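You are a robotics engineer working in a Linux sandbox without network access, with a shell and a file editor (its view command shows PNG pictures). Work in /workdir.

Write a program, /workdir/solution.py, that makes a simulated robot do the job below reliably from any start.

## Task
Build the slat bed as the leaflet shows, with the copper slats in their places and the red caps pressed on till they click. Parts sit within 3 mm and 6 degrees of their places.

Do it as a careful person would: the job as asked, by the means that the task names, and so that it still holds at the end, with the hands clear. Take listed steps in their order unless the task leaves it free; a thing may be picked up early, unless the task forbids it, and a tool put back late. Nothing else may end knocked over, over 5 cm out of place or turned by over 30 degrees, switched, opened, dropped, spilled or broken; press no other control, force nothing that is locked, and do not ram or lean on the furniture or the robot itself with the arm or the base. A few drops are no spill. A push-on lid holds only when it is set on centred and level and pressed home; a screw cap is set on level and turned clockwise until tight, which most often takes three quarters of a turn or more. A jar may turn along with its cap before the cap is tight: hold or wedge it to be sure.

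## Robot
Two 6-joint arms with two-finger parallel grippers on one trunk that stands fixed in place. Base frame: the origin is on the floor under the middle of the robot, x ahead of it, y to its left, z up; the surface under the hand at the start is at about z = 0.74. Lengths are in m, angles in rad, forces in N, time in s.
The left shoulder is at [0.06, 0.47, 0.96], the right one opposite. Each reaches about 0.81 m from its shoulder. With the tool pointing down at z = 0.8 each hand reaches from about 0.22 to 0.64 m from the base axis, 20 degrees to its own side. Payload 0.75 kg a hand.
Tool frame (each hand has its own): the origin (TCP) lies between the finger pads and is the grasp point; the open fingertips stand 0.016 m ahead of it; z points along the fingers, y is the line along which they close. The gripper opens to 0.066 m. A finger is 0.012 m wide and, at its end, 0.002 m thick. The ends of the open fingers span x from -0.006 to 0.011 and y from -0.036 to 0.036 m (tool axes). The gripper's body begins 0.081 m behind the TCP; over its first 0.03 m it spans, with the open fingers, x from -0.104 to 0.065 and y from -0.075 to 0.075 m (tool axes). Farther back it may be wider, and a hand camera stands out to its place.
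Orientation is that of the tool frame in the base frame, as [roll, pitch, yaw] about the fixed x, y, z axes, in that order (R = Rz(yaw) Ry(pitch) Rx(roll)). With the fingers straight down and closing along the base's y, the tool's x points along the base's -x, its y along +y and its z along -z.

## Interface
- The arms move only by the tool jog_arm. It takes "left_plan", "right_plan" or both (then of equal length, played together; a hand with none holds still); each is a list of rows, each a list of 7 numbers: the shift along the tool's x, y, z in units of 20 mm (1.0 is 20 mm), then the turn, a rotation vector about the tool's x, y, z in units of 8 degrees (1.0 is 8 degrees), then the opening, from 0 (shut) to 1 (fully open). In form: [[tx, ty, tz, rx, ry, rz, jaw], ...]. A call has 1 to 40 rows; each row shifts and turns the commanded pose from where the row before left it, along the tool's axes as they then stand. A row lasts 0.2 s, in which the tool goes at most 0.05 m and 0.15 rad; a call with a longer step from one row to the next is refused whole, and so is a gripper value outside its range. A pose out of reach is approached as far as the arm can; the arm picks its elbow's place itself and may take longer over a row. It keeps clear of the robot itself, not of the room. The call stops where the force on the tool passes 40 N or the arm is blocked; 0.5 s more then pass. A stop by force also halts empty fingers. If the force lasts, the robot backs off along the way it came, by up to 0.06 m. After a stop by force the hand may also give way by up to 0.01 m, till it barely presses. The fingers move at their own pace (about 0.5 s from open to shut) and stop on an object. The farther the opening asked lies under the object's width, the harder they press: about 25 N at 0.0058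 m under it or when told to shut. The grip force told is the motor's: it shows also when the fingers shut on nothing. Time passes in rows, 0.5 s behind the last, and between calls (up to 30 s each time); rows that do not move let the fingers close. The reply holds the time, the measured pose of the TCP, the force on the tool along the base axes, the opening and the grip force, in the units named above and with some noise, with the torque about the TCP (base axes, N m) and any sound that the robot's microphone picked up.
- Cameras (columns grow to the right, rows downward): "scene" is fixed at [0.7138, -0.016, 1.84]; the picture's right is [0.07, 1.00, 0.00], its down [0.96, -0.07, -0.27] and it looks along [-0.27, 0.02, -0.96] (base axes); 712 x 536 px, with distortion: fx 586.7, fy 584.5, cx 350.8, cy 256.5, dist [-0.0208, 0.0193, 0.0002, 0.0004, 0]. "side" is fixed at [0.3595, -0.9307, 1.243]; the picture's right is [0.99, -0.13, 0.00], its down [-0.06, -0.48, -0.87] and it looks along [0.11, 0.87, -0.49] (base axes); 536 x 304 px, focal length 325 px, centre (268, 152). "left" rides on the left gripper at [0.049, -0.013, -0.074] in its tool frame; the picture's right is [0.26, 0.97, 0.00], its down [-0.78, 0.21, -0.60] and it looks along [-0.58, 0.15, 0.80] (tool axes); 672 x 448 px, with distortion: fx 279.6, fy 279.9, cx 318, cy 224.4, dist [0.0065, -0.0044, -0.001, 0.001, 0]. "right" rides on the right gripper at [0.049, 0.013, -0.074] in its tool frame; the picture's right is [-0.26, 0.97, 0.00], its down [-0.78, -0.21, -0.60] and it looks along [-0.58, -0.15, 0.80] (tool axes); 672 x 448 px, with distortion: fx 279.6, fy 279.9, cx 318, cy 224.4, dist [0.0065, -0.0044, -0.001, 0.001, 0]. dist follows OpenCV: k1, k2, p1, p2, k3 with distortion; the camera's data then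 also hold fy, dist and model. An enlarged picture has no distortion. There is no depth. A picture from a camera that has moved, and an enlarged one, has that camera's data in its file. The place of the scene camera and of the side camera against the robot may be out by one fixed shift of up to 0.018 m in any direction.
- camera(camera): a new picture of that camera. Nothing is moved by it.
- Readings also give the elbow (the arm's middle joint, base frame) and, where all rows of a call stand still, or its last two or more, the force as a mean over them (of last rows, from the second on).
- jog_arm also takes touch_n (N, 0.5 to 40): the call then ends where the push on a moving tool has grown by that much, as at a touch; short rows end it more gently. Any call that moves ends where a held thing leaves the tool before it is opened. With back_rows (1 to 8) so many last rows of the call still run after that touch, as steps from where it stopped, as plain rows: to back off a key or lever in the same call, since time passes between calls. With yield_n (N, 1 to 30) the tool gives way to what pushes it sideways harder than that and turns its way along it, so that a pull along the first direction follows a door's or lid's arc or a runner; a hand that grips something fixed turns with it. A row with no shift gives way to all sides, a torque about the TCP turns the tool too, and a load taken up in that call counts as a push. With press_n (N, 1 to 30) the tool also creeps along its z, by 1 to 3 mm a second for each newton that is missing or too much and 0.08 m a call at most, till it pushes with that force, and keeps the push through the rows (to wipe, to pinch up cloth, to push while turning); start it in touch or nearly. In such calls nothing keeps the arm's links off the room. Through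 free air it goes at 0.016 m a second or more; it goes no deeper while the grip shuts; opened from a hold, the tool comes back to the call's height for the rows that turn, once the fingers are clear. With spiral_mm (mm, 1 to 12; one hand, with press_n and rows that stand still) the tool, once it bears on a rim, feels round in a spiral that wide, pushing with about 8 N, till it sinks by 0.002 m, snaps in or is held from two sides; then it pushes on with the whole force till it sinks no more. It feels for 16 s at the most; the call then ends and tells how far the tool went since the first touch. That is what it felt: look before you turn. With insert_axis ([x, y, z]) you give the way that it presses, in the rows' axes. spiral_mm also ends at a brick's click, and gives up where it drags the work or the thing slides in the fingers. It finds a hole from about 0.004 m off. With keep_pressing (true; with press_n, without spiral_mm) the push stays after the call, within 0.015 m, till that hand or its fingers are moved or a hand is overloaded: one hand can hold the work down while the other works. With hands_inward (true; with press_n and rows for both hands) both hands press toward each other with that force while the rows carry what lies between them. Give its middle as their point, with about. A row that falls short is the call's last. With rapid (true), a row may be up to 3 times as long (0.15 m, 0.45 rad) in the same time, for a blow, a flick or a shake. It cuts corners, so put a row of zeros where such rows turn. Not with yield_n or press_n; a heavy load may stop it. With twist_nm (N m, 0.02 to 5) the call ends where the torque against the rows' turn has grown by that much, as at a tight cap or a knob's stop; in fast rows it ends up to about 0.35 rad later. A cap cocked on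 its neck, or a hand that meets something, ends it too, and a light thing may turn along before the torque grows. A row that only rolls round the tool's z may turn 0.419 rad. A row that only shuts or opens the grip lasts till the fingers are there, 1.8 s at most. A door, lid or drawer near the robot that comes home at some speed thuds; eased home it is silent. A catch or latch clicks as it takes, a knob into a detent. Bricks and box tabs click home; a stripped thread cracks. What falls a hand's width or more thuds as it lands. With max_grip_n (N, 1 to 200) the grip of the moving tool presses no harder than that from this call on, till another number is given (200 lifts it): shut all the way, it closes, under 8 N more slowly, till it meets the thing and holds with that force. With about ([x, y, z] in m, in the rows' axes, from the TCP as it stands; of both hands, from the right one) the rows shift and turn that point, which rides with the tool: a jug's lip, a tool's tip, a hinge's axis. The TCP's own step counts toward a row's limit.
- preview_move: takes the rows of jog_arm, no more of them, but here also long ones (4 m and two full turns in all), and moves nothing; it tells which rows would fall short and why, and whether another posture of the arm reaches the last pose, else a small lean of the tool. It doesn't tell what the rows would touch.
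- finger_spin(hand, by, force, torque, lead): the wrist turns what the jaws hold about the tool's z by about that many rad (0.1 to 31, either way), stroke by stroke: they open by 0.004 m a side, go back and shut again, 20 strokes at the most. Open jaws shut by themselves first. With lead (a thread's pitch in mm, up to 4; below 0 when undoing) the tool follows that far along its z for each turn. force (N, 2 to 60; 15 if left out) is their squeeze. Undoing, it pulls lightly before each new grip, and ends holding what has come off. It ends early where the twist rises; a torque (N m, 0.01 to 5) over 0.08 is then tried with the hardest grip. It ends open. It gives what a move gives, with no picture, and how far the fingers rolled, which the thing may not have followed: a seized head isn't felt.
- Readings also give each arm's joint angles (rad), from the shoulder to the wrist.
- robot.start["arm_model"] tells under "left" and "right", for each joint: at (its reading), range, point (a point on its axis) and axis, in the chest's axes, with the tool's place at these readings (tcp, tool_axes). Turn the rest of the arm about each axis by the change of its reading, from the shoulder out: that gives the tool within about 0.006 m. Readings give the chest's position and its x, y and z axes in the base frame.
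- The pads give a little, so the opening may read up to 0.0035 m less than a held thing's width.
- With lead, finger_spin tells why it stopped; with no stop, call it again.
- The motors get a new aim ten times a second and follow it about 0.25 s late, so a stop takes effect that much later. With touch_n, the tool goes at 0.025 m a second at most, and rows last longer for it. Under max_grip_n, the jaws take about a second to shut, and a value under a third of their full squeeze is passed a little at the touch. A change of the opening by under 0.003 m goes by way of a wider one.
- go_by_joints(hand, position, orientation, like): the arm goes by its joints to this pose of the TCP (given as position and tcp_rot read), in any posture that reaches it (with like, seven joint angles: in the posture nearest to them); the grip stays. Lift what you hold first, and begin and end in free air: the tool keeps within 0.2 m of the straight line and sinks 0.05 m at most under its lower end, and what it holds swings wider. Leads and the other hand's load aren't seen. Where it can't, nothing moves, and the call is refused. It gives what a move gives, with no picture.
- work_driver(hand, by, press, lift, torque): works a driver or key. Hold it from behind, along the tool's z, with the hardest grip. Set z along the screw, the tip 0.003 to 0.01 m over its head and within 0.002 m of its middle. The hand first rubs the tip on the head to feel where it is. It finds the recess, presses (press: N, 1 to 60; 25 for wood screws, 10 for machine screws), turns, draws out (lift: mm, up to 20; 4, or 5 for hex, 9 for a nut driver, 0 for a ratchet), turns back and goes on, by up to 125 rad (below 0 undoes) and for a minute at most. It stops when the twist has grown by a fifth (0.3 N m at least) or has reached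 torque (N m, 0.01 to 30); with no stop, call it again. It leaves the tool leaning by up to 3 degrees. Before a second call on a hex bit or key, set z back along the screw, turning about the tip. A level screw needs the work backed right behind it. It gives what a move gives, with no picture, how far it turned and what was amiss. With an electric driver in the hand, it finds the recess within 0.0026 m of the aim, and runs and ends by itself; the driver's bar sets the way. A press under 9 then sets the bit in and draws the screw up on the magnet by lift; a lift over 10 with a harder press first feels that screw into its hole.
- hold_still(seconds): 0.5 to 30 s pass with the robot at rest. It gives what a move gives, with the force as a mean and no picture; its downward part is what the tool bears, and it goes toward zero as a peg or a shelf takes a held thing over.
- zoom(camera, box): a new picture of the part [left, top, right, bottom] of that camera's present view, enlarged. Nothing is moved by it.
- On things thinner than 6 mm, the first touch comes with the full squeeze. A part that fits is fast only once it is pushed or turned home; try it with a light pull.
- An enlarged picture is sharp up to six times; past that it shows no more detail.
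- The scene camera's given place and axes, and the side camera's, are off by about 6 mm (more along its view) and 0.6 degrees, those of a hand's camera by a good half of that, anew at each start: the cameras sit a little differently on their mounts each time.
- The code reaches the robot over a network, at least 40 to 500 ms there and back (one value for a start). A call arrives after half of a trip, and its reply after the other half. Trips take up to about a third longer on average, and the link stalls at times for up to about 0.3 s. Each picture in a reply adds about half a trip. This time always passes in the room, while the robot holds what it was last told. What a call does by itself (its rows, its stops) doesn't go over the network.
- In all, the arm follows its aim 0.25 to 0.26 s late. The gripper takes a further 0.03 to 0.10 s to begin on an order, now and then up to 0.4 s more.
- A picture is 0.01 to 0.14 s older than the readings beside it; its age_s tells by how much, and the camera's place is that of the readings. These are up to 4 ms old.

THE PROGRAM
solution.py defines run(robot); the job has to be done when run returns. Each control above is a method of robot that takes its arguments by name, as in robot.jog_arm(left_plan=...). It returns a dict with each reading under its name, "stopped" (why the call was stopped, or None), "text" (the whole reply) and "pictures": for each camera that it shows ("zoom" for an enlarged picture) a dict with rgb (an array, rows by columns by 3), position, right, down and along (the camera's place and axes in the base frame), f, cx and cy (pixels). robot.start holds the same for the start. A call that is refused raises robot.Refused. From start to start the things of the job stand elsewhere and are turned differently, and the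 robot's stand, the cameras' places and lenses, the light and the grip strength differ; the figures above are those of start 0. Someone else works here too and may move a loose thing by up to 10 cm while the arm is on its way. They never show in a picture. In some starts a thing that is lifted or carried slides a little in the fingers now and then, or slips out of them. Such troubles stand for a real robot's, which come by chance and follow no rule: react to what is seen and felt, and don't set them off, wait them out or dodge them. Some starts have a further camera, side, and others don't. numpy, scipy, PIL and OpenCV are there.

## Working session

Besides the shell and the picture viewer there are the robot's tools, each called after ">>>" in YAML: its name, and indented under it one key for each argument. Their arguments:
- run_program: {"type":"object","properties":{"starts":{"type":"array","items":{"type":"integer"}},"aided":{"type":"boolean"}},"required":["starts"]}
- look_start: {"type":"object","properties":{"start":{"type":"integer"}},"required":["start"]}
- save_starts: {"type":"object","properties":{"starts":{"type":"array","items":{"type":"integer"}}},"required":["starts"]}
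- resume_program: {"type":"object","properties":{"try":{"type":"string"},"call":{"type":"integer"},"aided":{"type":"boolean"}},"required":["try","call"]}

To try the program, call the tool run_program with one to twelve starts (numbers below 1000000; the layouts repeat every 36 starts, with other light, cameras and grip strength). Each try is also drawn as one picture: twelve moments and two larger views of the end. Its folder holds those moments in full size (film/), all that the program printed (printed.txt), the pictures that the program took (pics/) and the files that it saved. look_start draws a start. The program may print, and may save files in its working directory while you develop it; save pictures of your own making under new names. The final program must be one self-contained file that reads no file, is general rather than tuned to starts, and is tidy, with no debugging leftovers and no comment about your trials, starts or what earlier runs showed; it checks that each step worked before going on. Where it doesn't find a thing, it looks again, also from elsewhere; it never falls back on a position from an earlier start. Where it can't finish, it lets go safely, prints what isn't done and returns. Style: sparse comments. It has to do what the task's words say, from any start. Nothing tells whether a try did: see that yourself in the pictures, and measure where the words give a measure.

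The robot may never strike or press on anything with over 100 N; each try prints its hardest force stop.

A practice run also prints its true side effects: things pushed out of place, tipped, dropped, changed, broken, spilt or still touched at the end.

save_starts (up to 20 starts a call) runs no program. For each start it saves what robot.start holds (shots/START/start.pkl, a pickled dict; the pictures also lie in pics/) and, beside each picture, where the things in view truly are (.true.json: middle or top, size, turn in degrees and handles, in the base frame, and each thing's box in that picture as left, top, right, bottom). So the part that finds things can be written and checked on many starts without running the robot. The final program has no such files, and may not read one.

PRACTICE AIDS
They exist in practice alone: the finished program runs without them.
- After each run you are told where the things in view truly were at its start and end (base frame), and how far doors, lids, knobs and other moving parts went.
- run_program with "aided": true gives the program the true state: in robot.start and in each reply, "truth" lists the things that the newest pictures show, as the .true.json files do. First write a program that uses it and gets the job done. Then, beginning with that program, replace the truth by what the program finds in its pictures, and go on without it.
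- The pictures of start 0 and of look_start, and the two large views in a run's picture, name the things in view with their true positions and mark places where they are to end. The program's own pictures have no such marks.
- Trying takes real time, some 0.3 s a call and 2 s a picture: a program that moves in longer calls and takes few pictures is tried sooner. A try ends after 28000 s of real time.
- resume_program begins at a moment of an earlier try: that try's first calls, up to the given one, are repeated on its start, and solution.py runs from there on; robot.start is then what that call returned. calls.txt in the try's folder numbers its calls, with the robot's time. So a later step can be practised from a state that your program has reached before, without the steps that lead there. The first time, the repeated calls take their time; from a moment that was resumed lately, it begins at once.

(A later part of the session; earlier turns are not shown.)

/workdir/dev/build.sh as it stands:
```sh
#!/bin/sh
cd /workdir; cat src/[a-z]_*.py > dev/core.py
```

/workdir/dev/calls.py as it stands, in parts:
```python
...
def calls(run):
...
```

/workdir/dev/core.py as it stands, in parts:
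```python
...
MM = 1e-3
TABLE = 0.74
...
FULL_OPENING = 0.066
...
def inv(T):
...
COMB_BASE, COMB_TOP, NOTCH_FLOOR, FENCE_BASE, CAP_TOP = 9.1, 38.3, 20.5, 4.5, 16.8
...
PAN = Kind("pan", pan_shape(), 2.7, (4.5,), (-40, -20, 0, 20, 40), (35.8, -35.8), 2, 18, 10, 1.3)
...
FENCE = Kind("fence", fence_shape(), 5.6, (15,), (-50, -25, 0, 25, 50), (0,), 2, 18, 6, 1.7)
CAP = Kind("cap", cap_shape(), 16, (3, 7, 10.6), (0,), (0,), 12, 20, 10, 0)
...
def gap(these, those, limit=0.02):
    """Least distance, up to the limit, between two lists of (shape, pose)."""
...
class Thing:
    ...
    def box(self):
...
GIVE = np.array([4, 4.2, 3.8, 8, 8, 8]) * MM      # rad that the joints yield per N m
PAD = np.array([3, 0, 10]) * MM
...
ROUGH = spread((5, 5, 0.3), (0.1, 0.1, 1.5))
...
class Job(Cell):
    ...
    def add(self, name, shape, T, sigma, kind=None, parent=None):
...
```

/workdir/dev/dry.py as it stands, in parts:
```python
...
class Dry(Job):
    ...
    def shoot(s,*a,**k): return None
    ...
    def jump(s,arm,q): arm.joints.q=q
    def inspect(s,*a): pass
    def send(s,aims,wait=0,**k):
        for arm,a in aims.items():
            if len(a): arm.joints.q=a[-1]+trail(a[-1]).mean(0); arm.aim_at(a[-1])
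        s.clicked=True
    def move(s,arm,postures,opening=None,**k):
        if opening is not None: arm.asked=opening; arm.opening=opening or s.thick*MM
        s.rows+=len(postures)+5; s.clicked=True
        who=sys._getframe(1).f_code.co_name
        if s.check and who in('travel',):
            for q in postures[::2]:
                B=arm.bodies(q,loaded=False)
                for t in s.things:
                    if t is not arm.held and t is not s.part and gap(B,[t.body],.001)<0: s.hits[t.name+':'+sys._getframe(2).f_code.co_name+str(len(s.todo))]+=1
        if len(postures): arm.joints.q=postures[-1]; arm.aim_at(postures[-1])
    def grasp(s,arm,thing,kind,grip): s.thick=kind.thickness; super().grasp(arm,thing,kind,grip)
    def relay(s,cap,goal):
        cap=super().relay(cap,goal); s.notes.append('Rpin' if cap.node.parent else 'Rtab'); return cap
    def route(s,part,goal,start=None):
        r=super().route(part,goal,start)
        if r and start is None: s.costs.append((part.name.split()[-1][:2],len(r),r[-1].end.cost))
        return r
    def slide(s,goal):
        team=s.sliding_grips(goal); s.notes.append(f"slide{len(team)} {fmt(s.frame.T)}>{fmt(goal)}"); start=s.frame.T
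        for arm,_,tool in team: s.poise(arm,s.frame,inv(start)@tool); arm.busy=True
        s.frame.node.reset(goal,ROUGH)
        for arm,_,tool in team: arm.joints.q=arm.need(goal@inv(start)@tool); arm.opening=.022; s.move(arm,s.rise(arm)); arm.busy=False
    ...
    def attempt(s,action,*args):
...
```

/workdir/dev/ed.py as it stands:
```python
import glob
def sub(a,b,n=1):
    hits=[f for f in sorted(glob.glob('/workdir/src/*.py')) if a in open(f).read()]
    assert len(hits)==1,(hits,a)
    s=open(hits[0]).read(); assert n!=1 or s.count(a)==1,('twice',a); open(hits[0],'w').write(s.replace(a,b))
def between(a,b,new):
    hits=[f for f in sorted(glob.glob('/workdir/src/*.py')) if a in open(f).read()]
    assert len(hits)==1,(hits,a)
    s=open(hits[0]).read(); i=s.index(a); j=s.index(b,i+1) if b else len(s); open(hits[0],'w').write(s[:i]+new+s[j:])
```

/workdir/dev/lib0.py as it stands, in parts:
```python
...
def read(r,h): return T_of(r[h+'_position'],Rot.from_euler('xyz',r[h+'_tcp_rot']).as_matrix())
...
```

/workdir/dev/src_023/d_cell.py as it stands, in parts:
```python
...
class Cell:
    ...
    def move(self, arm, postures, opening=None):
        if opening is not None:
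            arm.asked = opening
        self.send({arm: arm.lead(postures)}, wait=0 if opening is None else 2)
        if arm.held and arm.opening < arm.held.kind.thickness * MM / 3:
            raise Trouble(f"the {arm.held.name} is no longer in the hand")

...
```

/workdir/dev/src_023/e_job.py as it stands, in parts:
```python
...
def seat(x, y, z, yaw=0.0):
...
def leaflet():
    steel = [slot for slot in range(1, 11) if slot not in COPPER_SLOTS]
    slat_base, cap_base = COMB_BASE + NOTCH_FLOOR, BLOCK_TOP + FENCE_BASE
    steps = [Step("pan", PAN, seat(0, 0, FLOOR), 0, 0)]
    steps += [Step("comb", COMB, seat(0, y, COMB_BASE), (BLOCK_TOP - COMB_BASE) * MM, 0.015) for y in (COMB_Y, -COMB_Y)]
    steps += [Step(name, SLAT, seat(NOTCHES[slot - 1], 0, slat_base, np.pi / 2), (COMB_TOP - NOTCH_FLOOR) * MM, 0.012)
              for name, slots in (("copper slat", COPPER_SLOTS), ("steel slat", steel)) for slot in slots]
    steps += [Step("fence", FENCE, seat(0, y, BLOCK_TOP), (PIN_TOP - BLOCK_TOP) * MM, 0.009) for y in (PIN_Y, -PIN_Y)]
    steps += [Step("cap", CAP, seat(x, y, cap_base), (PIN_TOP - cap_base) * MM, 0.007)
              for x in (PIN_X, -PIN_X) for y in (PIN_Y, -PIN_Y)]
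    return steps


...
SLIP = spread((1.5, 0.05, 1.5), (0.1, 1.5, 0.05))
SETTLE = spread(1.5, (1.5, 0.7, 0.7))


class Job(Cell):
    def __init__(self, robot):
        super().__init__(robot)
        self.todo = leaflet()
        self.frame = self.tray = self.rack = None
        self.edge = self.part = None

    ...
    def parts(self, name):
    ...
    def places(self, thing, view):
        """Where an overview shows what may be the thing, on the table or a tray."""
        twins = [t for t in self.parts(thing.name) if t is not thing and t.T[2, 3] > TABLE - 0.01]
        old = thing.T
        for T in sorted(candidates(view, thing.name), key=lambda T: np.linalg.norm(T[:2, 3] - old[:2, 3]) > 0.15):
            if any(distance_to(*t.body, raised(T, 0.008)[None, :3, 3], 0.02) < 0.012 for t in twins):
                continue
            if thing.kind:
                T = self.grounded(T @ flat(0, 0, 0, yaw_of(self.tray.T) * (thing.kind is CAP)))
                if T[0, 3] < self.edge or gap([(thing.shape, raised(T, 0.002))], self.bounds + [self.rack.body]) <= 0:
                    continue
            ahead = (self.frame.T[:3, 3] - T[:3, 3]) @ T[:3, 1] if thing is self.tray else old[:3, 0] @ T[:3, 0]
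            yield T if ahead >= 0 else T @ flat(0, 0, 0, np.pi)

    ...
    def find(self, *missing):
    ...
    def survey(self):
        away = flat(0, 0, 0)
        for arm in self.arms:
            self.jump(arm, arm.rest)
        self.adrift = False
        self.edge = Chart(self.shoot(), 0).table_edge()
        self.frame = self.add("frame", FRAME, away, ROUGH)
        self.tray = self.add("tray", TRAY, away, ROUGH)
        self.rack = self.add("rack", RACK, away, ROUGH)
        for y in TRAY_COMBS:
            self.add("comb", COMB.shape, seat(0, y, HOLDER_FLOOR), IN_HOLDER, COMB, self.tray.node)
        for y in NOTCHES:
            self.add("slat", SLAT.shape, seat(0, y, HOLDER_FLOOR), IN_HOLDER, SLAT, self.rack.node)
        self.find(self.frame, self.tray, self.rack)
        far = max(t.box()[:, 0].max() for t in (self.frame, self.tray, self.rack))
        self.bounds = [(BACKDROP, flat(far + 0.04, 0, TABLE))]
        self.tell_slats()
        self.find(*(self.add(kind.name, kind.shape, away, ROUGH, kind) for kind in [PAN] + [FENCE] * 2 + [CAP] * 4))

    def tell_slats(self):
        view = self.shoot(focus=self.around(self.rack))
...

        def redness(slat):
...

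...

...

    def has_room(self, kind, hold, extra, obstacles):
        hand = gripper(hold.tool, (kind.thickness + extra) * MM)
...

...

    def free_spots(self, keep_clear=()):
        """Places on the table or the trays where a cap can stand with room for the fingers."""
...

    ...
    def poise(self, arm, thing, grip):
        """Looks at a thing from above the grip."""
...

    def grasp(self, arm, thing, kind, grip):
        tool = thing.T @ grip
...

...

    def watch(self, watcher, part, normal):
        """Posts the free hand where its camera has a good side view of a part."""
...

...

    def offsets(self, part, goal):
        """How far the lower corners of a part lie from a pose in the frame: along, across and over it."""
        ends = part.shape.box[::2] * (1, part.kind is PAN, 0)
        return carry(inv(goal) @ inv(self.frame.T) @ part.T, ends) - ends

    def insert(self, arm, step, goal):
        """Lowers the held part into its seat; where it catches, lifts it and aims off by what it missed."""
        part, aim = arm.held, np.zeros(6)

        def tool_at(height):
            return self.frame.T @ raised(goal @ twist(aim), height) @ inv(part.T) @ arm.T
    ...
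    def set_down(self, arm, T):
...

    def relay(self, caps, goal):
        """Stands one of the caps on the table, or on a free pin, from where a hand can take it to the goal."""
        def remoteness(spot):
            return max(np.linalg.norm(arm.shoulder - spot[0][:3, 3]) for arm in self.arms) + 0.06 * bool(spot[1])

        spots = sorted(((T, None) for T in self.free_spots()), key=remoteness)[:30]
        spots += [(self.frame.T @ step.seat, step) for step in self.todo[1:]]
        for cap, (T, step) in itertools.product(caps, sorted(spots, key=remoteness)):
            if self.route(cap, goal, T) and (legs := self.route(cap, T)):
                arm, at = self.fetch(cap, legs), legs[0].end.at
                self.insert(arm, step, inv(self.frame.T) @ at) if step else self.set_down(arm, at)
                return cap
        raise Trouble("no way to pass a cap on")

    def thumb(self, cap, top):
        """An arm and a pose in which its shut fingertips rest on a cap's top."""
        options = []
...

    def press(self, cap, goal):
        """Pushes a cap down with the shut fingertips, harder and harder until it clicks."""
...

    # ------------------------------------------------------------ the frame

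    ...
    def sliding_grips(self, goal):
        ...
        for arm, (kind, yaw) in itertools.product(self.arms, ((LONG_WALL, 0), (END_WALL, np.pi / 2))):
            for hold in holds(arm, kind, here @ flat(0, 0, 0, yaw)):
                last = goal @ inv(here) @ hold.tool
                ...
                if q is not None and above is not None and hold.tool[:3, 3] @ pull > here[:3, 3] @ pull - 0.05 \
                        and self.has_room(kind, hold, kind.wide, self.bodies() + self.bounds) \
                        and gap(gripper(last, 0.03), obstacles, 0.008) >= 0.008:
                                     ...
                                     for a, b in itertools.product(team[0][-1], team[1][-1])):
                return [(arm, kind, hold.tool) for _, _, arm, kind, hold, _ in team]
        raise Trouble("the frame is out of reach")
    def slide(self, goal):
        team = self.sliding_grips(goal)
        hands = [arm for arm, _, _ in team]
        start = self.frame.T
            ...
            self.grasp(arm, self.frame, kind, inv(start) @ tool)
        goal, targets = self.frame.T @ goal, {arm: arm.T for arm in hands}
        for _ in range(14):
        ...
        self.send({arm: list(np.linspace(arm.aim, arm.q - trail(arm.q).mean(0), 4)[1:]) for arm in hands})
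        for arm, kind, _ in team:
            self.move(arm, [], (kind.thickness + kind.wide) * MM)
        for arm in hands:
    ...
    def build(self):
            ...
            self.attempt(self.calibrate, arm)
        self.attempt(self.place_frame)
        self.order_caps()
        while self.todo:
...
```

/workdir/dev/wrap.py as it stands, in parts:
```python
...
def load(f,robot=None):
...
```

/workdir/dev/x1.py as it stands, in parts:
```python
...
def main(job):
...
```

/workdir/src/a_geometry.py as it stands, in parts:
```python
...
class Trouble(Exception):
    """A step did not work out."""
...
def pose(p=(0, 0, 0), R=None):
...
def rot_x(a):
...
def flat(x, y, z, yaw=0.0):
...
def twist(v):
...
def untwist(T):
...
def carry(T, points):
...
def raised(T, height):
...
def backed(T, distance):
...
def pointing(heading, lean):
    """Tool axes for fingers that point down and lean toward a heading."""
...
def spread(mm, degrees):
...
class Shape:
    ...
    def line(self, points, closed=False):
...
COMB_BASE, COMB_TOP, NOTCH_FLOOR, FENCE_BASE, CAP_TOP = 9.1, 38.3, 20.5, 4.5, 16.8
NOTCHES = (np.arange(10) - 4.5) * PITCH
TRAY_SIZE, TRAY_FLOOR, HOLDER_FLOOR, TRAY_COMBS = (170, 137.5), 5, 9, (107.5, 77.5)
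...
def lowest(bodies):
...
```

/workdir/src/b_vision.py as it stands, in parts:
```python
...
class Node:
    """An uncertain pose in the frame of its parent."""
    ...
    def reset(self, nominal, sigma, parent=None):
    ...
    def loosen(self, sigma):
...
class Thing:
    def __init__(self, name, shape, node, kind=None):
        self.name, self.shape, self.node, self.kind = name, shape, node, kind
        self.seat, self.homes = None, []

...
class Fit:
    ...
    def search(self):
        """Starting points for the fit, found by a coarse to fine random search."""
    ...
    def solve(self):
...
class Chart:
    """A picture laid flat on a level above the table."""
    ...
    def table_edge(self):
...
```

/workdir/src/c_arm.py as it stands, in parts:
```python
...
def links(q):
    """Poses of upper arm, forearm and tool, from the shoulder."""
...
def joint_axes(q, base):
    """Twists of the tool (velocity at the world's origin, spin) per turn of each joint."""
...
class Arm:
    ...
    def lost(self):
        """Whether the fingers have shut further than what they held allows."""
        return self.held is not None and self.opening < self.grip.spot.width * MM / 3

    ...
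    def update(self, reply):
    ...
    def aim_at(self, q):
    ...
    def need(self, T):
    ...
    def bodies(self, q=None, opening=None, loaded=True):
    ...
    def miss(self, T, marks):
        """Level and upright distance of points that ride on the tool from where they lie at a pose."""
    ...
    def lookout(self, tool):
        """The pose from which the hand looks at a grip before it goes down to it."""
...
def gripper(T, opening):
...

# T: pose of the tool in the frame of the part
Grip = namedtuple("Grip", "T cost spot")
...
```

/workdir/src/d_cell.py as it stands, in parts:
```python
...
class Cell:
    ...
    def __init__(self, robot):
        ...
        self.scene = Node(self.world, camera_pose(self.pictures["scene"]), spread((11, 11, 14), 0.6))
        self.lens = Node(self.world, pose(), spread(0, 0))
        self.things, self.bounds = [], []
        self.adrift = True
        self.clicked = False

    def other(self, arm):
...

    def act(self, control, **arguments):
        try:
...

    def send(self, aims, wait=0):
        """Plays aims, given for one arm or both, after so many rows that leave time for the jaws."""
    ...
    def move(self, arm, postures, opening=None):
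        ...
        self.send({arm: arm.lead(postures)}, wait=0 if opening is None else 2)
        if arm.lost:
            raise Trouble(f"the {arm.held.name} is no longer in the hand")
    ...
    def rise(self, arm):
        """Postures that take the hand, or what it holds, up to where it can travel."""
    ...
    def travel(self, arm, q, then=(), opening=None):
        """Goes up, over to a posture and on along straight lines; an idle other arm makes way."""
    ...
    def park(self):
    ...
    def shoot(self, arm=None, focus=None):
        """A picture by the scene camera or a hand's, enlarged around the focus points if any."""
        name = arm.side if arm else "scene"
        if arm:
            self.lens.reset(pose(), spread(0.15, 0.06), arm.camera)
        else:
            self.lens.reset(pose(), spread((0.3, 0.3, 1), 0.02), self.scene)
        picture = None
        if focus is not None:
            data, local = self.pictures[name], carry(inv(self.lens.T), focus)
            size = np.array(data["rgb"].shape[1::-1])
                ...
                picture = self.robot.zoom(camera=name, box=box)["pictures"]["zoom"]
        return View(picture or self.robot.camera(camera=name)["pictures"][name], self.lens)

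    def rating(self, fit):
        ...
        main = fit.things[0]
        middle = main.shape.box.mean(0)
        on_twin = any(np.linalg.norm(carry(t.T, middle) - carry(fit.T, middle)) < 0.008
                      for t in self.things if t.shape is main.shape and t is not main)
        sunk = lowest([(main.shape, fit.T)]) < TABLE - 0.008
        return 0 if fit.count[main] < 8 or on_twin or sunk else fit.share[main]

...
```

```bash
cd /workdir; cat > /tmp/e1.py <<'EOF'
from ed import *

# ---- grips as objects
between("# T: pose of the tool in the frame of the part", None, '''# at: pose of the part, turned as the grip sees it
Hold = namedtuple("Hold", "cost grip at tool q")


class Grip:
    """A pose of the tool in the frame of a part."""

    def __init__(self, T, spot, cost=0.0):
        self.T, self.spot, self.cost = T, spot, cost
        self.width, self.proper = spot.width * MM, spot.cost < MAKESHIFT


@functools.lru_cache(None)
def grips(kind):
    out = []
    for spot in kind.spots:
        for offset, wall, lean in itertools.product(spot.offsets, spot.walls, LEANS):
            R = pointing(0, np.radians(lean))
            tip = spot.tip - min(R[2] @ (x, 0, 16.5) for x in (-3, 10))
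            T = pose(R=rot_x(spot.roll)) @ pose((offset * MM - R[0] @ PAD, wall * MM, tip * MM), R)
            slant = (2 if spot.push else 0.7) * (lean / 40) ** 2 + 1.5 * (lean > 45)
            off_centre = (offset / 45) ** 2 if kind.shape is not FRAME else 0
            out.append(Grip(T, spot, spot.cost + slant + off_centre))
    return out


def strain(q):
    """Cost of a posture near the ends of the arm's ranges, at full stretch or with a straight wrist."""
    excess = np.maximum(0, [(q[1] - 1.03) / 0.2, (0.85 - q[2]) / 0.3, (0.6 - q[4]) / 0.3,
                            abs(q[3]) - 1.1, abs(q[5]) - 2.3])
    return excess @ excess


def holds(arm, kind, T, choice):
    """Those of the grips that an arm can reach, and lift from, on a part at a pose."""
    out = []
    for turn in range(kind.turns):
        at = T @ flat(0, 0, 0, 2 * np.pi * turn / kind.turns)
        for grip in choice:
            tool = at @ grip.T
            q = arm.solve(tool, 0.02) if tool[2, 2] < -0.5 else None
            if q is not None and all(arm.solve(P, 0.02) is not None for P in (raised(tool, 0.05), backed(tool, 0.035))):
                out.append(Hold(grip.cost + strain(q) + 6 * tool[2, 1] ** 2, grip, at, tool, q))
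    return out


@functools.lru_cache(None)
def grips_agree(first, second, turn):
    """Whether two hands have room on one part."""
    A, B = first.T, flat(0, 0, 0, np.pi * turn) @ second.T
    if abs(A[0, 3] - B[0, 3]) < 0.04 or (A[0, 3] - B[0, 3]) * (A[0, 2] - B[0, 2]) >= 0:
        return False
    return all(gap(gripper(backed(A, i), first.width + 0.017), gripper(backed(B, j), 0.03), 0.015) >= 0.015
               for i, j in ((0, 0), (0, 0.04), (0.04, 0)))
''')
sub("self.opening < self.grip.spot.width * MM / 3", "self.opening < self.grip.width / 3")

between("    def has_room(", "    def free_spots(", '''    def has_room(self, hold, extra, obstacles):
        hand = gripper(hold.tool, hold.grip.width + extra * MM)
        return lowest(hand) > TABLE + 1.5 * MM and gap(hand[1:], obstacles, 0.008) >= 0.008 \\
            and gap(hand[:1], obstacles, 0.0015) >= 0.0015

    def route(self, part, goal, start=None, limit=np.inf):
        """The legs that take a part to a pose: one, or two with a handover. No goal: just a handover."""
        kind, obstacles = part.kind, self.bodies(part) + self.bounds
        holder = next((arm for arm in self.arms if arm.held is part and start is None), None)
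        starts, ends, verdicts = {}, {}, {}
        for arm in self.arms:
            choice = grips(kind)
            if arm is holder:
                choice = [Grip(inv(part.T) @ arm.T, arm.grip.spot)]
                starts[arm] = [Hold(0, choice[0], part.T, arm.T, arm.q)]
                verdicts[id(starts[arm][0])] = True
            else:
                starts[arm] = [] if holder else holds(arm, kind, part.T if start is None else start, choice)
            choice = [grip for grip in choice if grip.proper]
            if goal is None:
                ends[arm] = [Hold(grip.cost, grip, None, None, arm.rest) for grip in choice]
            else:
                ends[arm] = holds(arm, kind, goal, choice)

        def free(hold, extra):
            if id(hold) not in verdicts:
                verdicts[id(hold)] = hold.tool is None or self.has_room(hold, extra, obstacles)
            return verdicts[id(hold)]

        options = [(a.cost + b.cost + 0.08 * abs(a.q - b.q).max(), arm, a, arm, b)
                   for arm in self.arms for a in starts[arm] for b in ends[arm] if a.grip is b.grip and goal is not None]
        if kind is not CAP:
            options += [(a.cost + b.cost + 2.5, arm, a, self.other(arm), b)
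                        for arm in self.arms for a in starts[arm] for b in ends[self.other(arm)]]
        tries = itertools.count()
        for cost, giver, first, taker, last in sorted(options, key=lambda o: o[0]):
            if cost > limit or not (free(first, kind.wide) and free(last, kind.slack)):
                continue
            if giver is taker:
                return [Leg(giver, inv(part.T) @ first.at, last)]
            for turn in (0, 1):
                if grips_agree(first.grip, last.grip, turn) and next(tries) < 60:
                    if meeting := self.meeting(giver, first, taker, last, turn):
                        return [Leg(giver, inv(part.T) @ first.at, meeting), Leg(taker, flat(0, 0, 0, np.pi * turn), last)]
        return None

    def meeting(self, giver, first, taker, last, turn):
        """How the giver holds a part out so that the taker can reach its grip."""
        options, tilt = [], pose(R=rot_x(-first.grip.spot.roll / 2))
        for x, y, yaw in itertools.product((0.32, 0.39), (-0.08, 0, 0.08), np.radians(range(0, 360, 30))):
            pair = []
            for arm, hold, k in ((giver, first, 0), (taker, last, turn)):
                at = flat(x, y, CRUISE + 0.01, yaw) @ tilt @ flat(0, 0, 0, np.pi * k)
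                tool = at @ hold.grip.T
                q = arm.solve(tool, 0.08)
                if q is None or arm.solve(backed(tool, 0.09), 0.02) is None:
                    break
                pair.append(Hold(strain(q) + 0.1 * abs(q - hold.q).max(), hold.grip, at, tool, q))
            else:
                options.append(pair)
        for a, b in sorted(options, key=lambda pair: pair[0].cost + pair[1].cost)[:6]:
            apart = gap(giver.bodies(a.q, a.grip.width + 0.017, False), taker.bodies(b.q, 0.03, False), 0.015)
            if a.cost + b.cost < 2 and apart >= 0.015:
                return a
        return None

''')

between("    def grasp(", "    def watch(", '''    def grasp(self, arm, thing, kind, turn, grip):
        tool, spot, up = thing.T @ turn @ grip.T, grip.spot, rot_x(grip.spot.roll)[:, 2]
        depth = ((thing.shape.box @ up).max() - spot.tip * MM + 0.005) / -(grip.T[:3, 2] @ up)
        self.move(arm, arm.line(backed(tool, depth), raised(tool, -spot.push * MM)), grip.width + kind.wide * MM)
        if max(arm.miss(tool, [PAD])) > 5 * MM:
            raise Trouble(f"the fingers do not get down to the {thing.name}")
        self.move(arm, [], 0)
        if not max(0.8 * MM, grip.width - 3.5 * MM) < arm.opening < grip.width + 2.5 * MM:
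            raise Trouble(f"the fingers missed the {thing.name}")

    def take(self, arm, part, turn, grip):
        giver = self.other(arm)
        self.poise(arm, part, turn @ grip.T)
        if giver.held is not part:
            part.homes = [(part.node.local, part.node.parent)]
        self.grasp(arm, part, part.kind, turn, grip)
        slide = untwist(inv(part.T @ turn @ grip.T) @ arm.T) * (1, 0, 1, 0, 1, 0)
        arm.pads.reset(pose(PAD), IN_PADS if grip.proper else 2 * IN_PADS, arm.tool)
        part.node.reset(inv(grip.T @ twist(slide) @ pose(PAD)), spread(0, 0), arm.pads)
        arm.held, arm.grip = part, grip
        if giver.held is part:
            giver.held = None
            self.move(giver, [], giver.grip.width + part.kind.wide * MM)
            self.move(giver, giver.line(backed(giver.T, 0.08)))

    def fetch(self, part, legs):
        """Takes a part and hands it on if need be. Returns the hand that then has it."""
        self.part = part
        for arm, turn, end in legs:
            if arm.held is not part:
                self.take(arm, part, turn, end.grip)
            if arm is not legs[-1].arm:
                self.travel(arm, end.q)
        return arm

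    def release(self, arm, holder=None):
        part, arm.held = arm.held, None
        part.node.reset(part.T if holder is None else inv(holder.T) @ part.T, SETTLE, holder)
        self.move(arm, [], arm.grip.width + part.kind.slack * MM)

''')

# ---- frame sliding
sub("holds(arm, kind, here @ flat(0, 0, 0, yaw)):", "holds(arm, kind, here @ flat(0, 0, 0, yaw), grips(kind)):")
sub("self.has_room(kind, hold, kind.wide,", "self.has_room(hold, kind.wide,")
sub("return [(arm, kind, hold.tool) for _, _, arm, kind, hold, _ in team]", "return [(arm, kind, inv(here) @ hold.at, hold.grip) for _, _, arm, kind, hold, _ in team]")
between("        hands = [arm for arm, _, _ in team]", "        goal, targets = self.frame.T @ goal", '''        hands, goal = [arm for arm, *_ in team], inv(self.frame.T) @ goal
        for arm, _, turn, grip in team:
            self.poise(arm, self.frame, turn @ grip.T)
            arm.busy = True
        for arm, kind, turn, grip in team:
            self.grasp(arm, self.frame, kind, turn, grip)
''')
sub('''        for arm, kind, _ in team:
            self.move(arm, [], (kind.thickness + kind.wide) * MM)''', '''        for arm, kind, _, grip in team:
            self.move(arm, [], grip.width + kind.wide * MM)''')

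# ---- caps
sub("slat_base, cap_base = COMB_BASE + NOTCH_FLOOR, BLOCK_TOP + FENCE_BASE", "slat_base = COMB_BASE + NOTCH_FLOOR")
sub('''seat(x, y, cap_base), (PIN_TOP - cap_base) * MM, 0.007)''', '''seat(x, y, CAP_REST), (PIN_TOP - CAP_REST) * MM, 0.006)''')
sub("NOTCHES = (np.arange(10)", "CAP_REST = 56.5                 # where a cap comes to rest on its pin before it is pressed\nNOTCHES = (np.arange(10)")
sub("self.seat, self.homes = None, []", "self.seat, self.homes, self.clicked = None, [], False")
sub("        self.adrift = True\n        self.clicked = False\n", "        self.adrift = True\n        self.part = None        # the part being worked on\n")
sub("self.edge = self.part = None", "self.edge = None")
between("    def act(self", "    def send(", '''    def ask(self, control, **arguments):
        try:
            reply = control(**arguments)
        except self.robot.Refused as refusal:
            return {"stopped": str(refusal)}
        if self.part and re.search(r"heard:.*(snap|click)", reply["text"]):
            self.part.clicked = True
        return reply

    def act(self, control, **arguments):
        reply = self.ask(control, **arguments)
        if "text" in reply:
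            for arm in self.arms:
                arm.update(reply)
        if reply["stopped"]:
            self.adrift = True
            for arm in self.arms:
                arm.aim_at(arm.q)
            raise Trouble(reply["stopped"])

''')
EOF
PYTHONPATH=dev python /tmp/e1.py; grep -h "heard" runs/023_start50/log.txt | sed 's/.*o[0-9.]* //' | sort | uniq -c; grep -h -B12 "heard" runs/023_start50/log.txt | grep -v "fit 0\|miss" | cut -c1-150 | head -70
```

```text
      4  heard: snap
[ 511]   release left 
[ 512]    . jog l n4 F[-1.2  2.6  1.9] o26.3  
[ 513]  . jog l n11 F[ 1.5 -0.1 -5.2] o26.3    err [-0.1 -1.2 -0.4]
[ 514]  . jog l n4 F[ 7.9 -9.9 -2.9] o66.3  
[ 514]  inspect left cap
[ 516]   -> inspect (142.8 -75.8 56.5 | 89.8 t0.3) doubt 0.26
[ 516]  fasten cap (143.0 -76.0 53.9 | 90.0 t0.0)
[ 516]   press cap (143.0 -76.0 53.9 | 90.0 t0.0)
[ 517]    . jog l n26 F[ 5.8 -5.  -2.9] o0.1    err [ 0.9 -1.2  2.9]
[ 518]    . jog l n11 F[ 3.5 -3.1  4.1] o0.1    err [-0.  -0.   0.3]
[ 519]    . jog l n5 F[-8.2  6.3 11.7] o0.1  heard: snap
--
[ 542]  . jog r n10 F[ 1.4  1.3 -5.2] o26.6    err [ 0.6 -0.3 -0.3]
[ 543]  . jog r n4 F[ 1.   2.3 -4.6] o66.0  
[ 543]  inspect right cap
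[ 545]   -> inspect (143.1 76.3 56.7 | -0.0 t0.2) doubt 0.21
[ 545]  fasten cap (143.0 76.0 53.9 | -0.0 t0.0)
[ 545]   press cap (143.0 76.0 53.9 | -0.0 t0.0)
[ 546]    . jog r n40 F[ 2.5 -8.   1.3] o66.0  
[ 547]    . jog r n10 F[ 1.1 -7.3  3.1] o66.0    err [ 0.2 -0.1 -0.5]
[ 548]    . jog l n14 F[  8.5 -11.7   0.3] o0.0    err [ 0.2 -0.6  1. ]
[ 549]    . jog l n11 F[ 1.7 -0.7  3.5] o0.0    err [-0.4 -0.3  1.2]
[ 550]    . jog l n5 F[-4.8  3.8 11.7] o0.0  heard: snap
--
[ 568]   release right 
[ 569]    . jog r n4 F[-0.5 -0.3  2.3] o26.0  
[ 570]  . jog r n10 F[ 1.1  1.3 -5.1] o26.0    err [ 0.6  0.7 -0. ]
[ 571]  . jog r n4 F[ 2.4  1.2 -4.4] o66.1  
[ 571]  inspect right cap
[ 573]   -> inspect (-143.0 -76.0 56.6 | -0.1 t1.1) doubt 0.22
[ 573]  fasten cap (-143.0 -76.0 53.9 | 0.0 t0.0)
[ 573]   press cap (-143.0 -76.0 53.9 | 0.0 t0.0)
[ 574]    . jog r n7 F[ 0.7 -0.1 -4.9] o0.0    err [ 0.2 -0.3  0.2]
[ 575]    . jog r n11 F[-1.3 -0.6  2.6] o0.0    err [ 0.2 -0.4  0.1]
[ 576]    . jog r n5 F[ 2.9  0.9 11.4] o0.0  heard: snap
--
[ 593]   release right 
[ 594]    . jog r n4 F[-1.1 -0.2  3.1] o25.7  
[ 595]  . jog r n11 F[ 0.8  2.  -5. ] o25.7    err [ 0.7 -0.6  1.2]
[ 596]  . jog r n4 F[-0.2  0.3 -4. ] o66.1  
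[ 596]  inspect right cap
[ 598]   -> inspect (-143.1 75.9 56.8 | -90.0 t1.2) doubt 0.21
[ 598]  fasten cap (-143.0 76.0 53.9 | -90.0 t0.0)
[ 598]   press cap (-143.0 76.0 53.9 | -90.0 t0.0)
[ 599]    . jog r n8 F[ 6.2  4.4 -1.7] o0.0    err [ 1.   0.  -0.4]
[ 600]    . jog r n11 F[-0.4  0.7  2. ] o0.0    err [0.9 0.6 1.1]
[ 601]    . jog r n5 F[3.3 1.7 8. ] o0.0  heard: snap
```

```bash
cd /workdir; python - <<'EOF'
import pickle
f=open('runs/023_start50/calls.pkl','rb'); seen=set()
while True:
    try: n,name,k,r,aims=pickle.load(f)
    except EOFError: break
    if name not in seen: seen.add(name); print(name,list(r)); print(repr(r['text'][:400]))
EOF
```

```text
go_by_joints ['stopped', 'text', 'time', 'left_position', 'left_tcp_rot', 'left_force', 'left_ft_torque', 'left_opening', 'left_grasp_force', 'left_joint angles', 'left_elbow', 'right_position', 'right_tcp_rot', 'right_force', 'right_ft_torque', 'right_opening', 'right_grasp_force', 'right_joint angles', 'right_elbow', 'chest position', 'chest axes']
'time: 3.3\nleft_position: [0.0982, 0.7856, 1.0366]\nleft_tcp_rot: [-3.141, 0.072, -1.69]\nleft_force: [1.1, 7.0, 1.0]\nleft_ft_torque: [0.1, 0.05, 0.01]\nleft_opening: 0.0662\nleft_grasp_force: 0.0\nleft_joint angles: [-1.45, -0.178, 0.0, 1.85, -0.002, 1.4, 0.002]\nleft_elbow: [0.0614, 0.4744, 1.2655]\nright_position: [0.3435, -0.0785, 0.9875]\nright_tcp_rot: [-3.126, -0.009, -3.138]\nright_force: [-3.0, -4.'
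camera ['stopped', 'text', 'taken']
'taken'
zoom ['stopped', 'text', '2.70 times; it has an f, cx and cy of its own']
'2.70 times; it has an f, cx and cy of its own'
jog_arm ['stopped', 'text', 'time', 'left_position', 'left_tcp_rot', 'left_force', 'left_ft_torque', 'left_opening', 'left_grasp_force', 'left_joint angles', 'left_elbow', 'right_position', 'right_tcp_rot', 'right_force', 'right_ft_torque', 'right_opening', 'right_grasp_force', 'right_joint angles', 'right_elbow', "left joints allow a turn about the tool's z of", 'chest position', 'chest axes']
'time: 27.2\nleft_position: [0.4507, 0.085, 0.9568]\nleft_tcp_rot: [-3.0, 0.361, 2.316]\nleft_force: [-6.0, 4.8, -0.1]\nleft_ft_torque: [0.08, -0.04, -0.03]\nleft_opening: 0.0662\nleft_grasp_force: 0.0\nleft_joint angles: [0.712, 0.463, 0.0, 1.309, 0.211, 1.035, -0.218]\nleft_elbow: [0.2013, 0.3498, 1.1999]\nright_position: [0.0983, -0.783, 1.0366]\nright_tcp_rot: [-3.138, 0.066, 1.695]\nright_force: [1.1, -2'
```

```bash
cd /workdir; cat > /tmp/e2.py <<'EOF'
from ed import *
between("    def ask(self", "    def send(", '''    def act(self, control, **arguments):
        try:
            reply = control(**arguments)
        except self.robot.Refused as refusal:
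            stopped = str(refusal)
        else:
            stopped = reply["stopped"]
            if self.part and re.search(r"heard:.*(snap|click)", reply["text"]):
                self.part.clicked = True
            for arm in self.arms:
                arm.update(reply)
        if stopped:
            self.adrift = True
            for arm in self.arms:
                arm.aim_at(arm.q)
            raise Trouble(stopped)

''')
sub("        self.lens = Node(self.world, pose(), spread(0, 0))\n", "        self.lenses = {name: Node(self.world, pose(), spread(0, 0)) for name in (\"scene\", \"left\", \"right\")}\n")
between("        name = arm.side if arm else \"scene\"\n        if arm:", "        picture = None", '''        name = arm.side if arm else "scene"
        lens = self.lenses[name]
        if arm:
            lens.reset(pose(), spread(0.15, 0.06), arm.camera)
        else:
            lens.reset(pose(), spread((0.3, 0.3, 1), 0.02), self.scene)
''')
sub("carry(inv(self.lens.T), focus)", "carry(inv(lens.T), focus)")
sub('["pictures"][name], self.lens)', '["pictures"][name], lens)')
between("        middle = main.shape.box.mean(0)\n        on_twin", "        return 0 if fit.count", '''        shape = main.shape
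        middle = carry(fit.T, shape.box.mean(0))
        places = [carry(inv(t.T), middle) for t in self.things if t.shape is shape and t is not main]
        on_twin = any(((at > shape.low - 2 * MM) & (at < shape.high + 2 * MM)).all() for at in places)
        sunk = lowest([(shape, fit.T)]) < TABLE - 4 * MM
''')

# ---- survey
sub("if T[0, 3] < self.edge or gap(", "if T[0, 3] < self.edge - 0.04 or gap(")
sub('''        self.find(*(self.add(kind.name, kind.shape, away, ROUGH, kind) for kind in [PAN] + [FENCE] * 2 + [CAP] * 4))
''', '''        self.find(*(self.add(kind.name, kind.shape, away, ROUGH, kind) for kind in (PAN, FENCE, FENCE)))
''')
sub('''        self.attempt(self.place_frame)
''', '''        self.attempt(self.find_caps)
        self.attempt(self.place_frame)
''')
sub('''    def tell_slats(self):''', '''    def find_caps(self):
        self.park()
        self.edge = Chart(self.shoot(), 0).table_edge()
        self.things = [t for t in self.things if t.kind is not CAP]
        self.find(*(self.add("cap", CAP.shape, flat(0, 0, 0), ROUGH, CAP) for _ in range(4)))

    def tell_slats(self):''')

between("    def offsets(self", "    def insert(", '''    def offsets(self, part, goal):
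        """How far the lower corners of a part lie from a pose in the frame: along, across and over it."""
        ends = part.shape.box[::2] * (part.kind is not CAP, part.kind is PAN, 0)
        return carry(inv(goal) @ inv(self.frame.T) @ part.T, ends) - ends

    def sits(self, part, step):
        return all(arm.held is not part for arm in self.arms) and any(
            abs(self.offsets(part, step.seat @ flat(0, 0, 0, yaw))).max() < 2.5 * MM for yaw in (0, np.pi))

''')

between("    def relay(self", "    def thumb(", '''    def relay(self, caps, goal):
        """Stands one of the caps on the table, or on a free pin, from where a hand can take it to the goal."""
        def remoteness(spot):
            return max(np.linalg.norm(arm.shoulder - spot[0][:3, 3]) for arm in self.arms) + 0.06 * bool(spot[1])

        spots = sorted(((T, None) for T in self.free_spots()), key=remoteness)[:30]
        spots += [(self.frame.T @ step.seat, step) for step in self.todo[1:]
                  if not any(self.sits(cap, step) for cap in self.parts("cap"))]
        for cap, (T, step) in itertools.product(caps, sorted(spots, key=remoteness)):
            if self.route(cap, goal, T, EASY) and (legs := self.route(cap, T)):
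                arm, at = self.fetch(cap, legs), legs[0].end.at
                self.insert(arm, step, inv(self.frame.T) @ at) if step else self.set_down(arm, at)
                return True
        return False

''')

between("    def press(self", "    # ------------------------------------------------------------ the frame", '''    def press(self, cap, step):
        """Pushes a cap down with the shut fingertips, harder and harder until it has clicked."""
        arm, tool = self.thumb(cap, carry(self.frame.T @ step.seat, (0, 0, (CAP_TOP - 0.5) * MM)))
        self.travel(arm, arm.need(arm.lookout(tool)), opening=0)
        self.move(arm, arm.line(raised(tool, 0.015), tool))
        easy, drift = arm.aim, np.zeros(3)
        for force in (8, 14, 19, 23, 27, 31):
            J = joint_axes(arm.q, pose(-links(arm.q)[2][:3, 3]))
            drift = drift + 0.7 * (arm.T - tool)[:3, 3] * (1, 1, 0)
            aim = easy - GIVE * J[2] * force - np.linalg.solve(J, np.r_[drift, 0, 0, 0])
            self.send({arm: list(np.linspace(arm.aim, aim, 4)[1:])})
            if cap.clicked and force > 15 or arm.miss(tool, [PAD])[0] > 0.008:
                break
        self.send({arm: list(np.linspace(arm.aim, easy, 4)[1:])})
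        self.move(arm, arm.line(raised(tool, 0.02), arm.lookout(tool)))
        self.move(arm, [], FULL_OPENING)
        return arm

    def fasten(self, cap, step):
        self.part = cap
        for _ in range(3):
            arm = self.press(cap, step)
            cap.node.loosen(spread((0.5, 0.5, 2), (1, 1, 0)))
            self.verify(arm, cap, step)
            if cap.clicked:
                return
        if self.offsets(cap, step.seat)[0, 2] > -0.7 * MM:
            raise Trouble("a cap does not click")

    def verify(self, arm, part, step):
        self.inspect(arm, part)
        if not self.sits(part, step):
            raise Trouble(f"the {part.name} does not sit right")

    def choose(self, step):
        """A loose part for a step and its route. If none has a good one, a part is first passed on."""
        def best(limit=np.inf):
            loose = [arm.held for arm in self.arms if arm.held] or [
                t for t in self.parts(step.name) if t.seat is None and not (t.kind is CAP and t.clicked)]
            loose.sort(key=lambda t: (t is not self.part, np.linalg.norm(t.T[:3, 3] - goal[:3, 3])))
            return loose, next(((t, legs) for t in loose if (legs := self.route(t, goal, limit=limit))), None)

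        goal = self.frame.T @ step.seat
        loose, choice = best(EASY if step.kind is CAP else np.inf)
        if choice is None:
            if step.kind is CAP:
                self.relay(loose, goal)
            elif legs := self.route(loose[0], None):
                self.fetch(loose[0], legs)
            _, choice = best()
        if choice is None:
            raise Trouble(f"no way to take a {step.name} to its place")
        return choice

    def fit(self, step):
        part = next((t for t in self.parts(step.name) if t.seat is None and self.sits(t, step)), None)
        if part is None:
            part, legs = self.choose(step)
            goal = inv(self.frame.T) @ legs[-1].end.at
            arm = self.fetch(part, legs)
            self.insert(arm, step, goal)
            self.move(arm, self.rise(arm))
            self.move(arm, [], FULL_OPENING)
            self.verify(arm, part, step)
        if step.kind is CAP:
            self.fasten(part, step)
        part.seat, self.part = step.seat, None

''')
sub("SETTLE = spread(1.5, (1.5, 0.7, 0.7))\n", "SETTLE = spread(1.5, (1.5, 0.7, 0.7))\nEASY = 2.5                      # cost of a route that is neither steep nor far stretched\n")
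sub("if arm.held and arm.opening < arm.held.kind.thickness * MM / 3:", "if arm.lost:")
sub("        arm.held, arm.grip = part, grip\n", "        arm.held, arm.grip, part.clicked = part, grip, False\n")
EOF
PYTHONPATH=dev python /tmp/e2.py; sh dev/build.sh; python - <<'EOF'
import re
s=open('/workdir/dev/dry.py').read()
s=s.replace("def grasp(s,arm,thing,kind,grip): s.thick=kind.thickness; super().grasp(arm,thing,kind,grip)","def grasp(s,arm,thing,kind,turn,grip): s.thick=grip.spot.width; super().grasp(arm,thing,kind,turn,grip)\n    def find_caps(s): pass")
s=s.replace("cap=super().relay(cap,goal); s.notes.append('Rpin' if cap.node.parent else 'Rtab'); return cap","r=super().relay(cap,goal); s.notes.append('Rnone' if not r else 'Rpin' if s.part.node.parent else 'Rtab'); return r")
s=s.replace("def route(s,part,goal,start=None):\n        r=super().route(part,goal,start)","def route(s,part,goal,start=None,limit=np.inf):\n        r=super().route(part,goal,start,limit)")
s=s.replace("for arm,_,tool in team: s.poise(arm,s.frame,inv(start)@tool); arm.busy=True","team=[(a,k,start@t@g.T) for a,k,t,g in team]\n        for arm,_,tool in team: s.poise(arm,s.frame,inv(start)@tool); arm.busy=True")
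s=s.replace("        s.clicked=True\n    def move","        if s.part and sys._getframe(1).f_code.co_name=='press': s.part.clicked=True\n    def move").replace("; s.clicked=True\n","\n")
s=s.replace("self.sits","s.sits").replace("    def inspect(s,*a): pass","    def inspect(s,*a): pass\n    def sits(s,part,step): return super().sits(part,step) or (sys._getframe(1).f_code.co_name=='verify' and abs(s.offsets(part,step.seat)[:,2]).max()<.004)")
open('/workdir/dev/dry.py','w').write(s)
EOF
time timeout 560 python dev/dry.py 0 1 2 3 4 5 6 7
```

```text
 0 ok slide2 (448 -6 -144)>(398 4 -144) Rpin edge-53 ho0 pa0.0 co0.0 sl0.1 fe0.2 ca0.9 rows3824  7s
 1 ok slide2 (596 -53 -87)>(466 -63 -87) Rpin edge-7 ho5 pa0.0 co0.2 sl2.0 fe0.6 ca0.2 rows4796  8s
 2 ok slide2 (506 -59 1)>(406 11 1) Rpin edge-23 ho1 ca0.2 pa0.0 co0.9 sl0.9 fe1.1 rows3789  7s
 3 ok slide2 (482 -73 -174)>(402 -43 -174) edge-34 ho0 pa0.0 co0.0 sl0.9 fe0.1 ca1.0 rows3803  5s
 4 ok slide2 (563 27 170)>(443 37 180) Rpin edge-84 ho2 pa0.2 co0.7 sl1.2 fe1.1 ca0.6 rows4349  7s
 5 ok slide2 (512 1 85)>(362 21 85) Rpin edge+34 ho0 pa0.0 co0.0 sl0.7 fe0.2 ca0.6 rows3775  7s
 6 ok slide2 (547 45 -142)>(447 35 -142) Rpin Rpin edge-103 ho0 pa0.2 co0.3 sl0.0 fe0.3 ca0.6 rows3811  7s
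 7 ok slide2 (571 -15 162)>(441 25 -178) Rpin edge-89 ho2 pa0.1 co0.7 sl1.1 fe1.1 ca0.4 rows4457  7s
real	0m27.703s
user	0m54.308s
sys	0m0.148s
```

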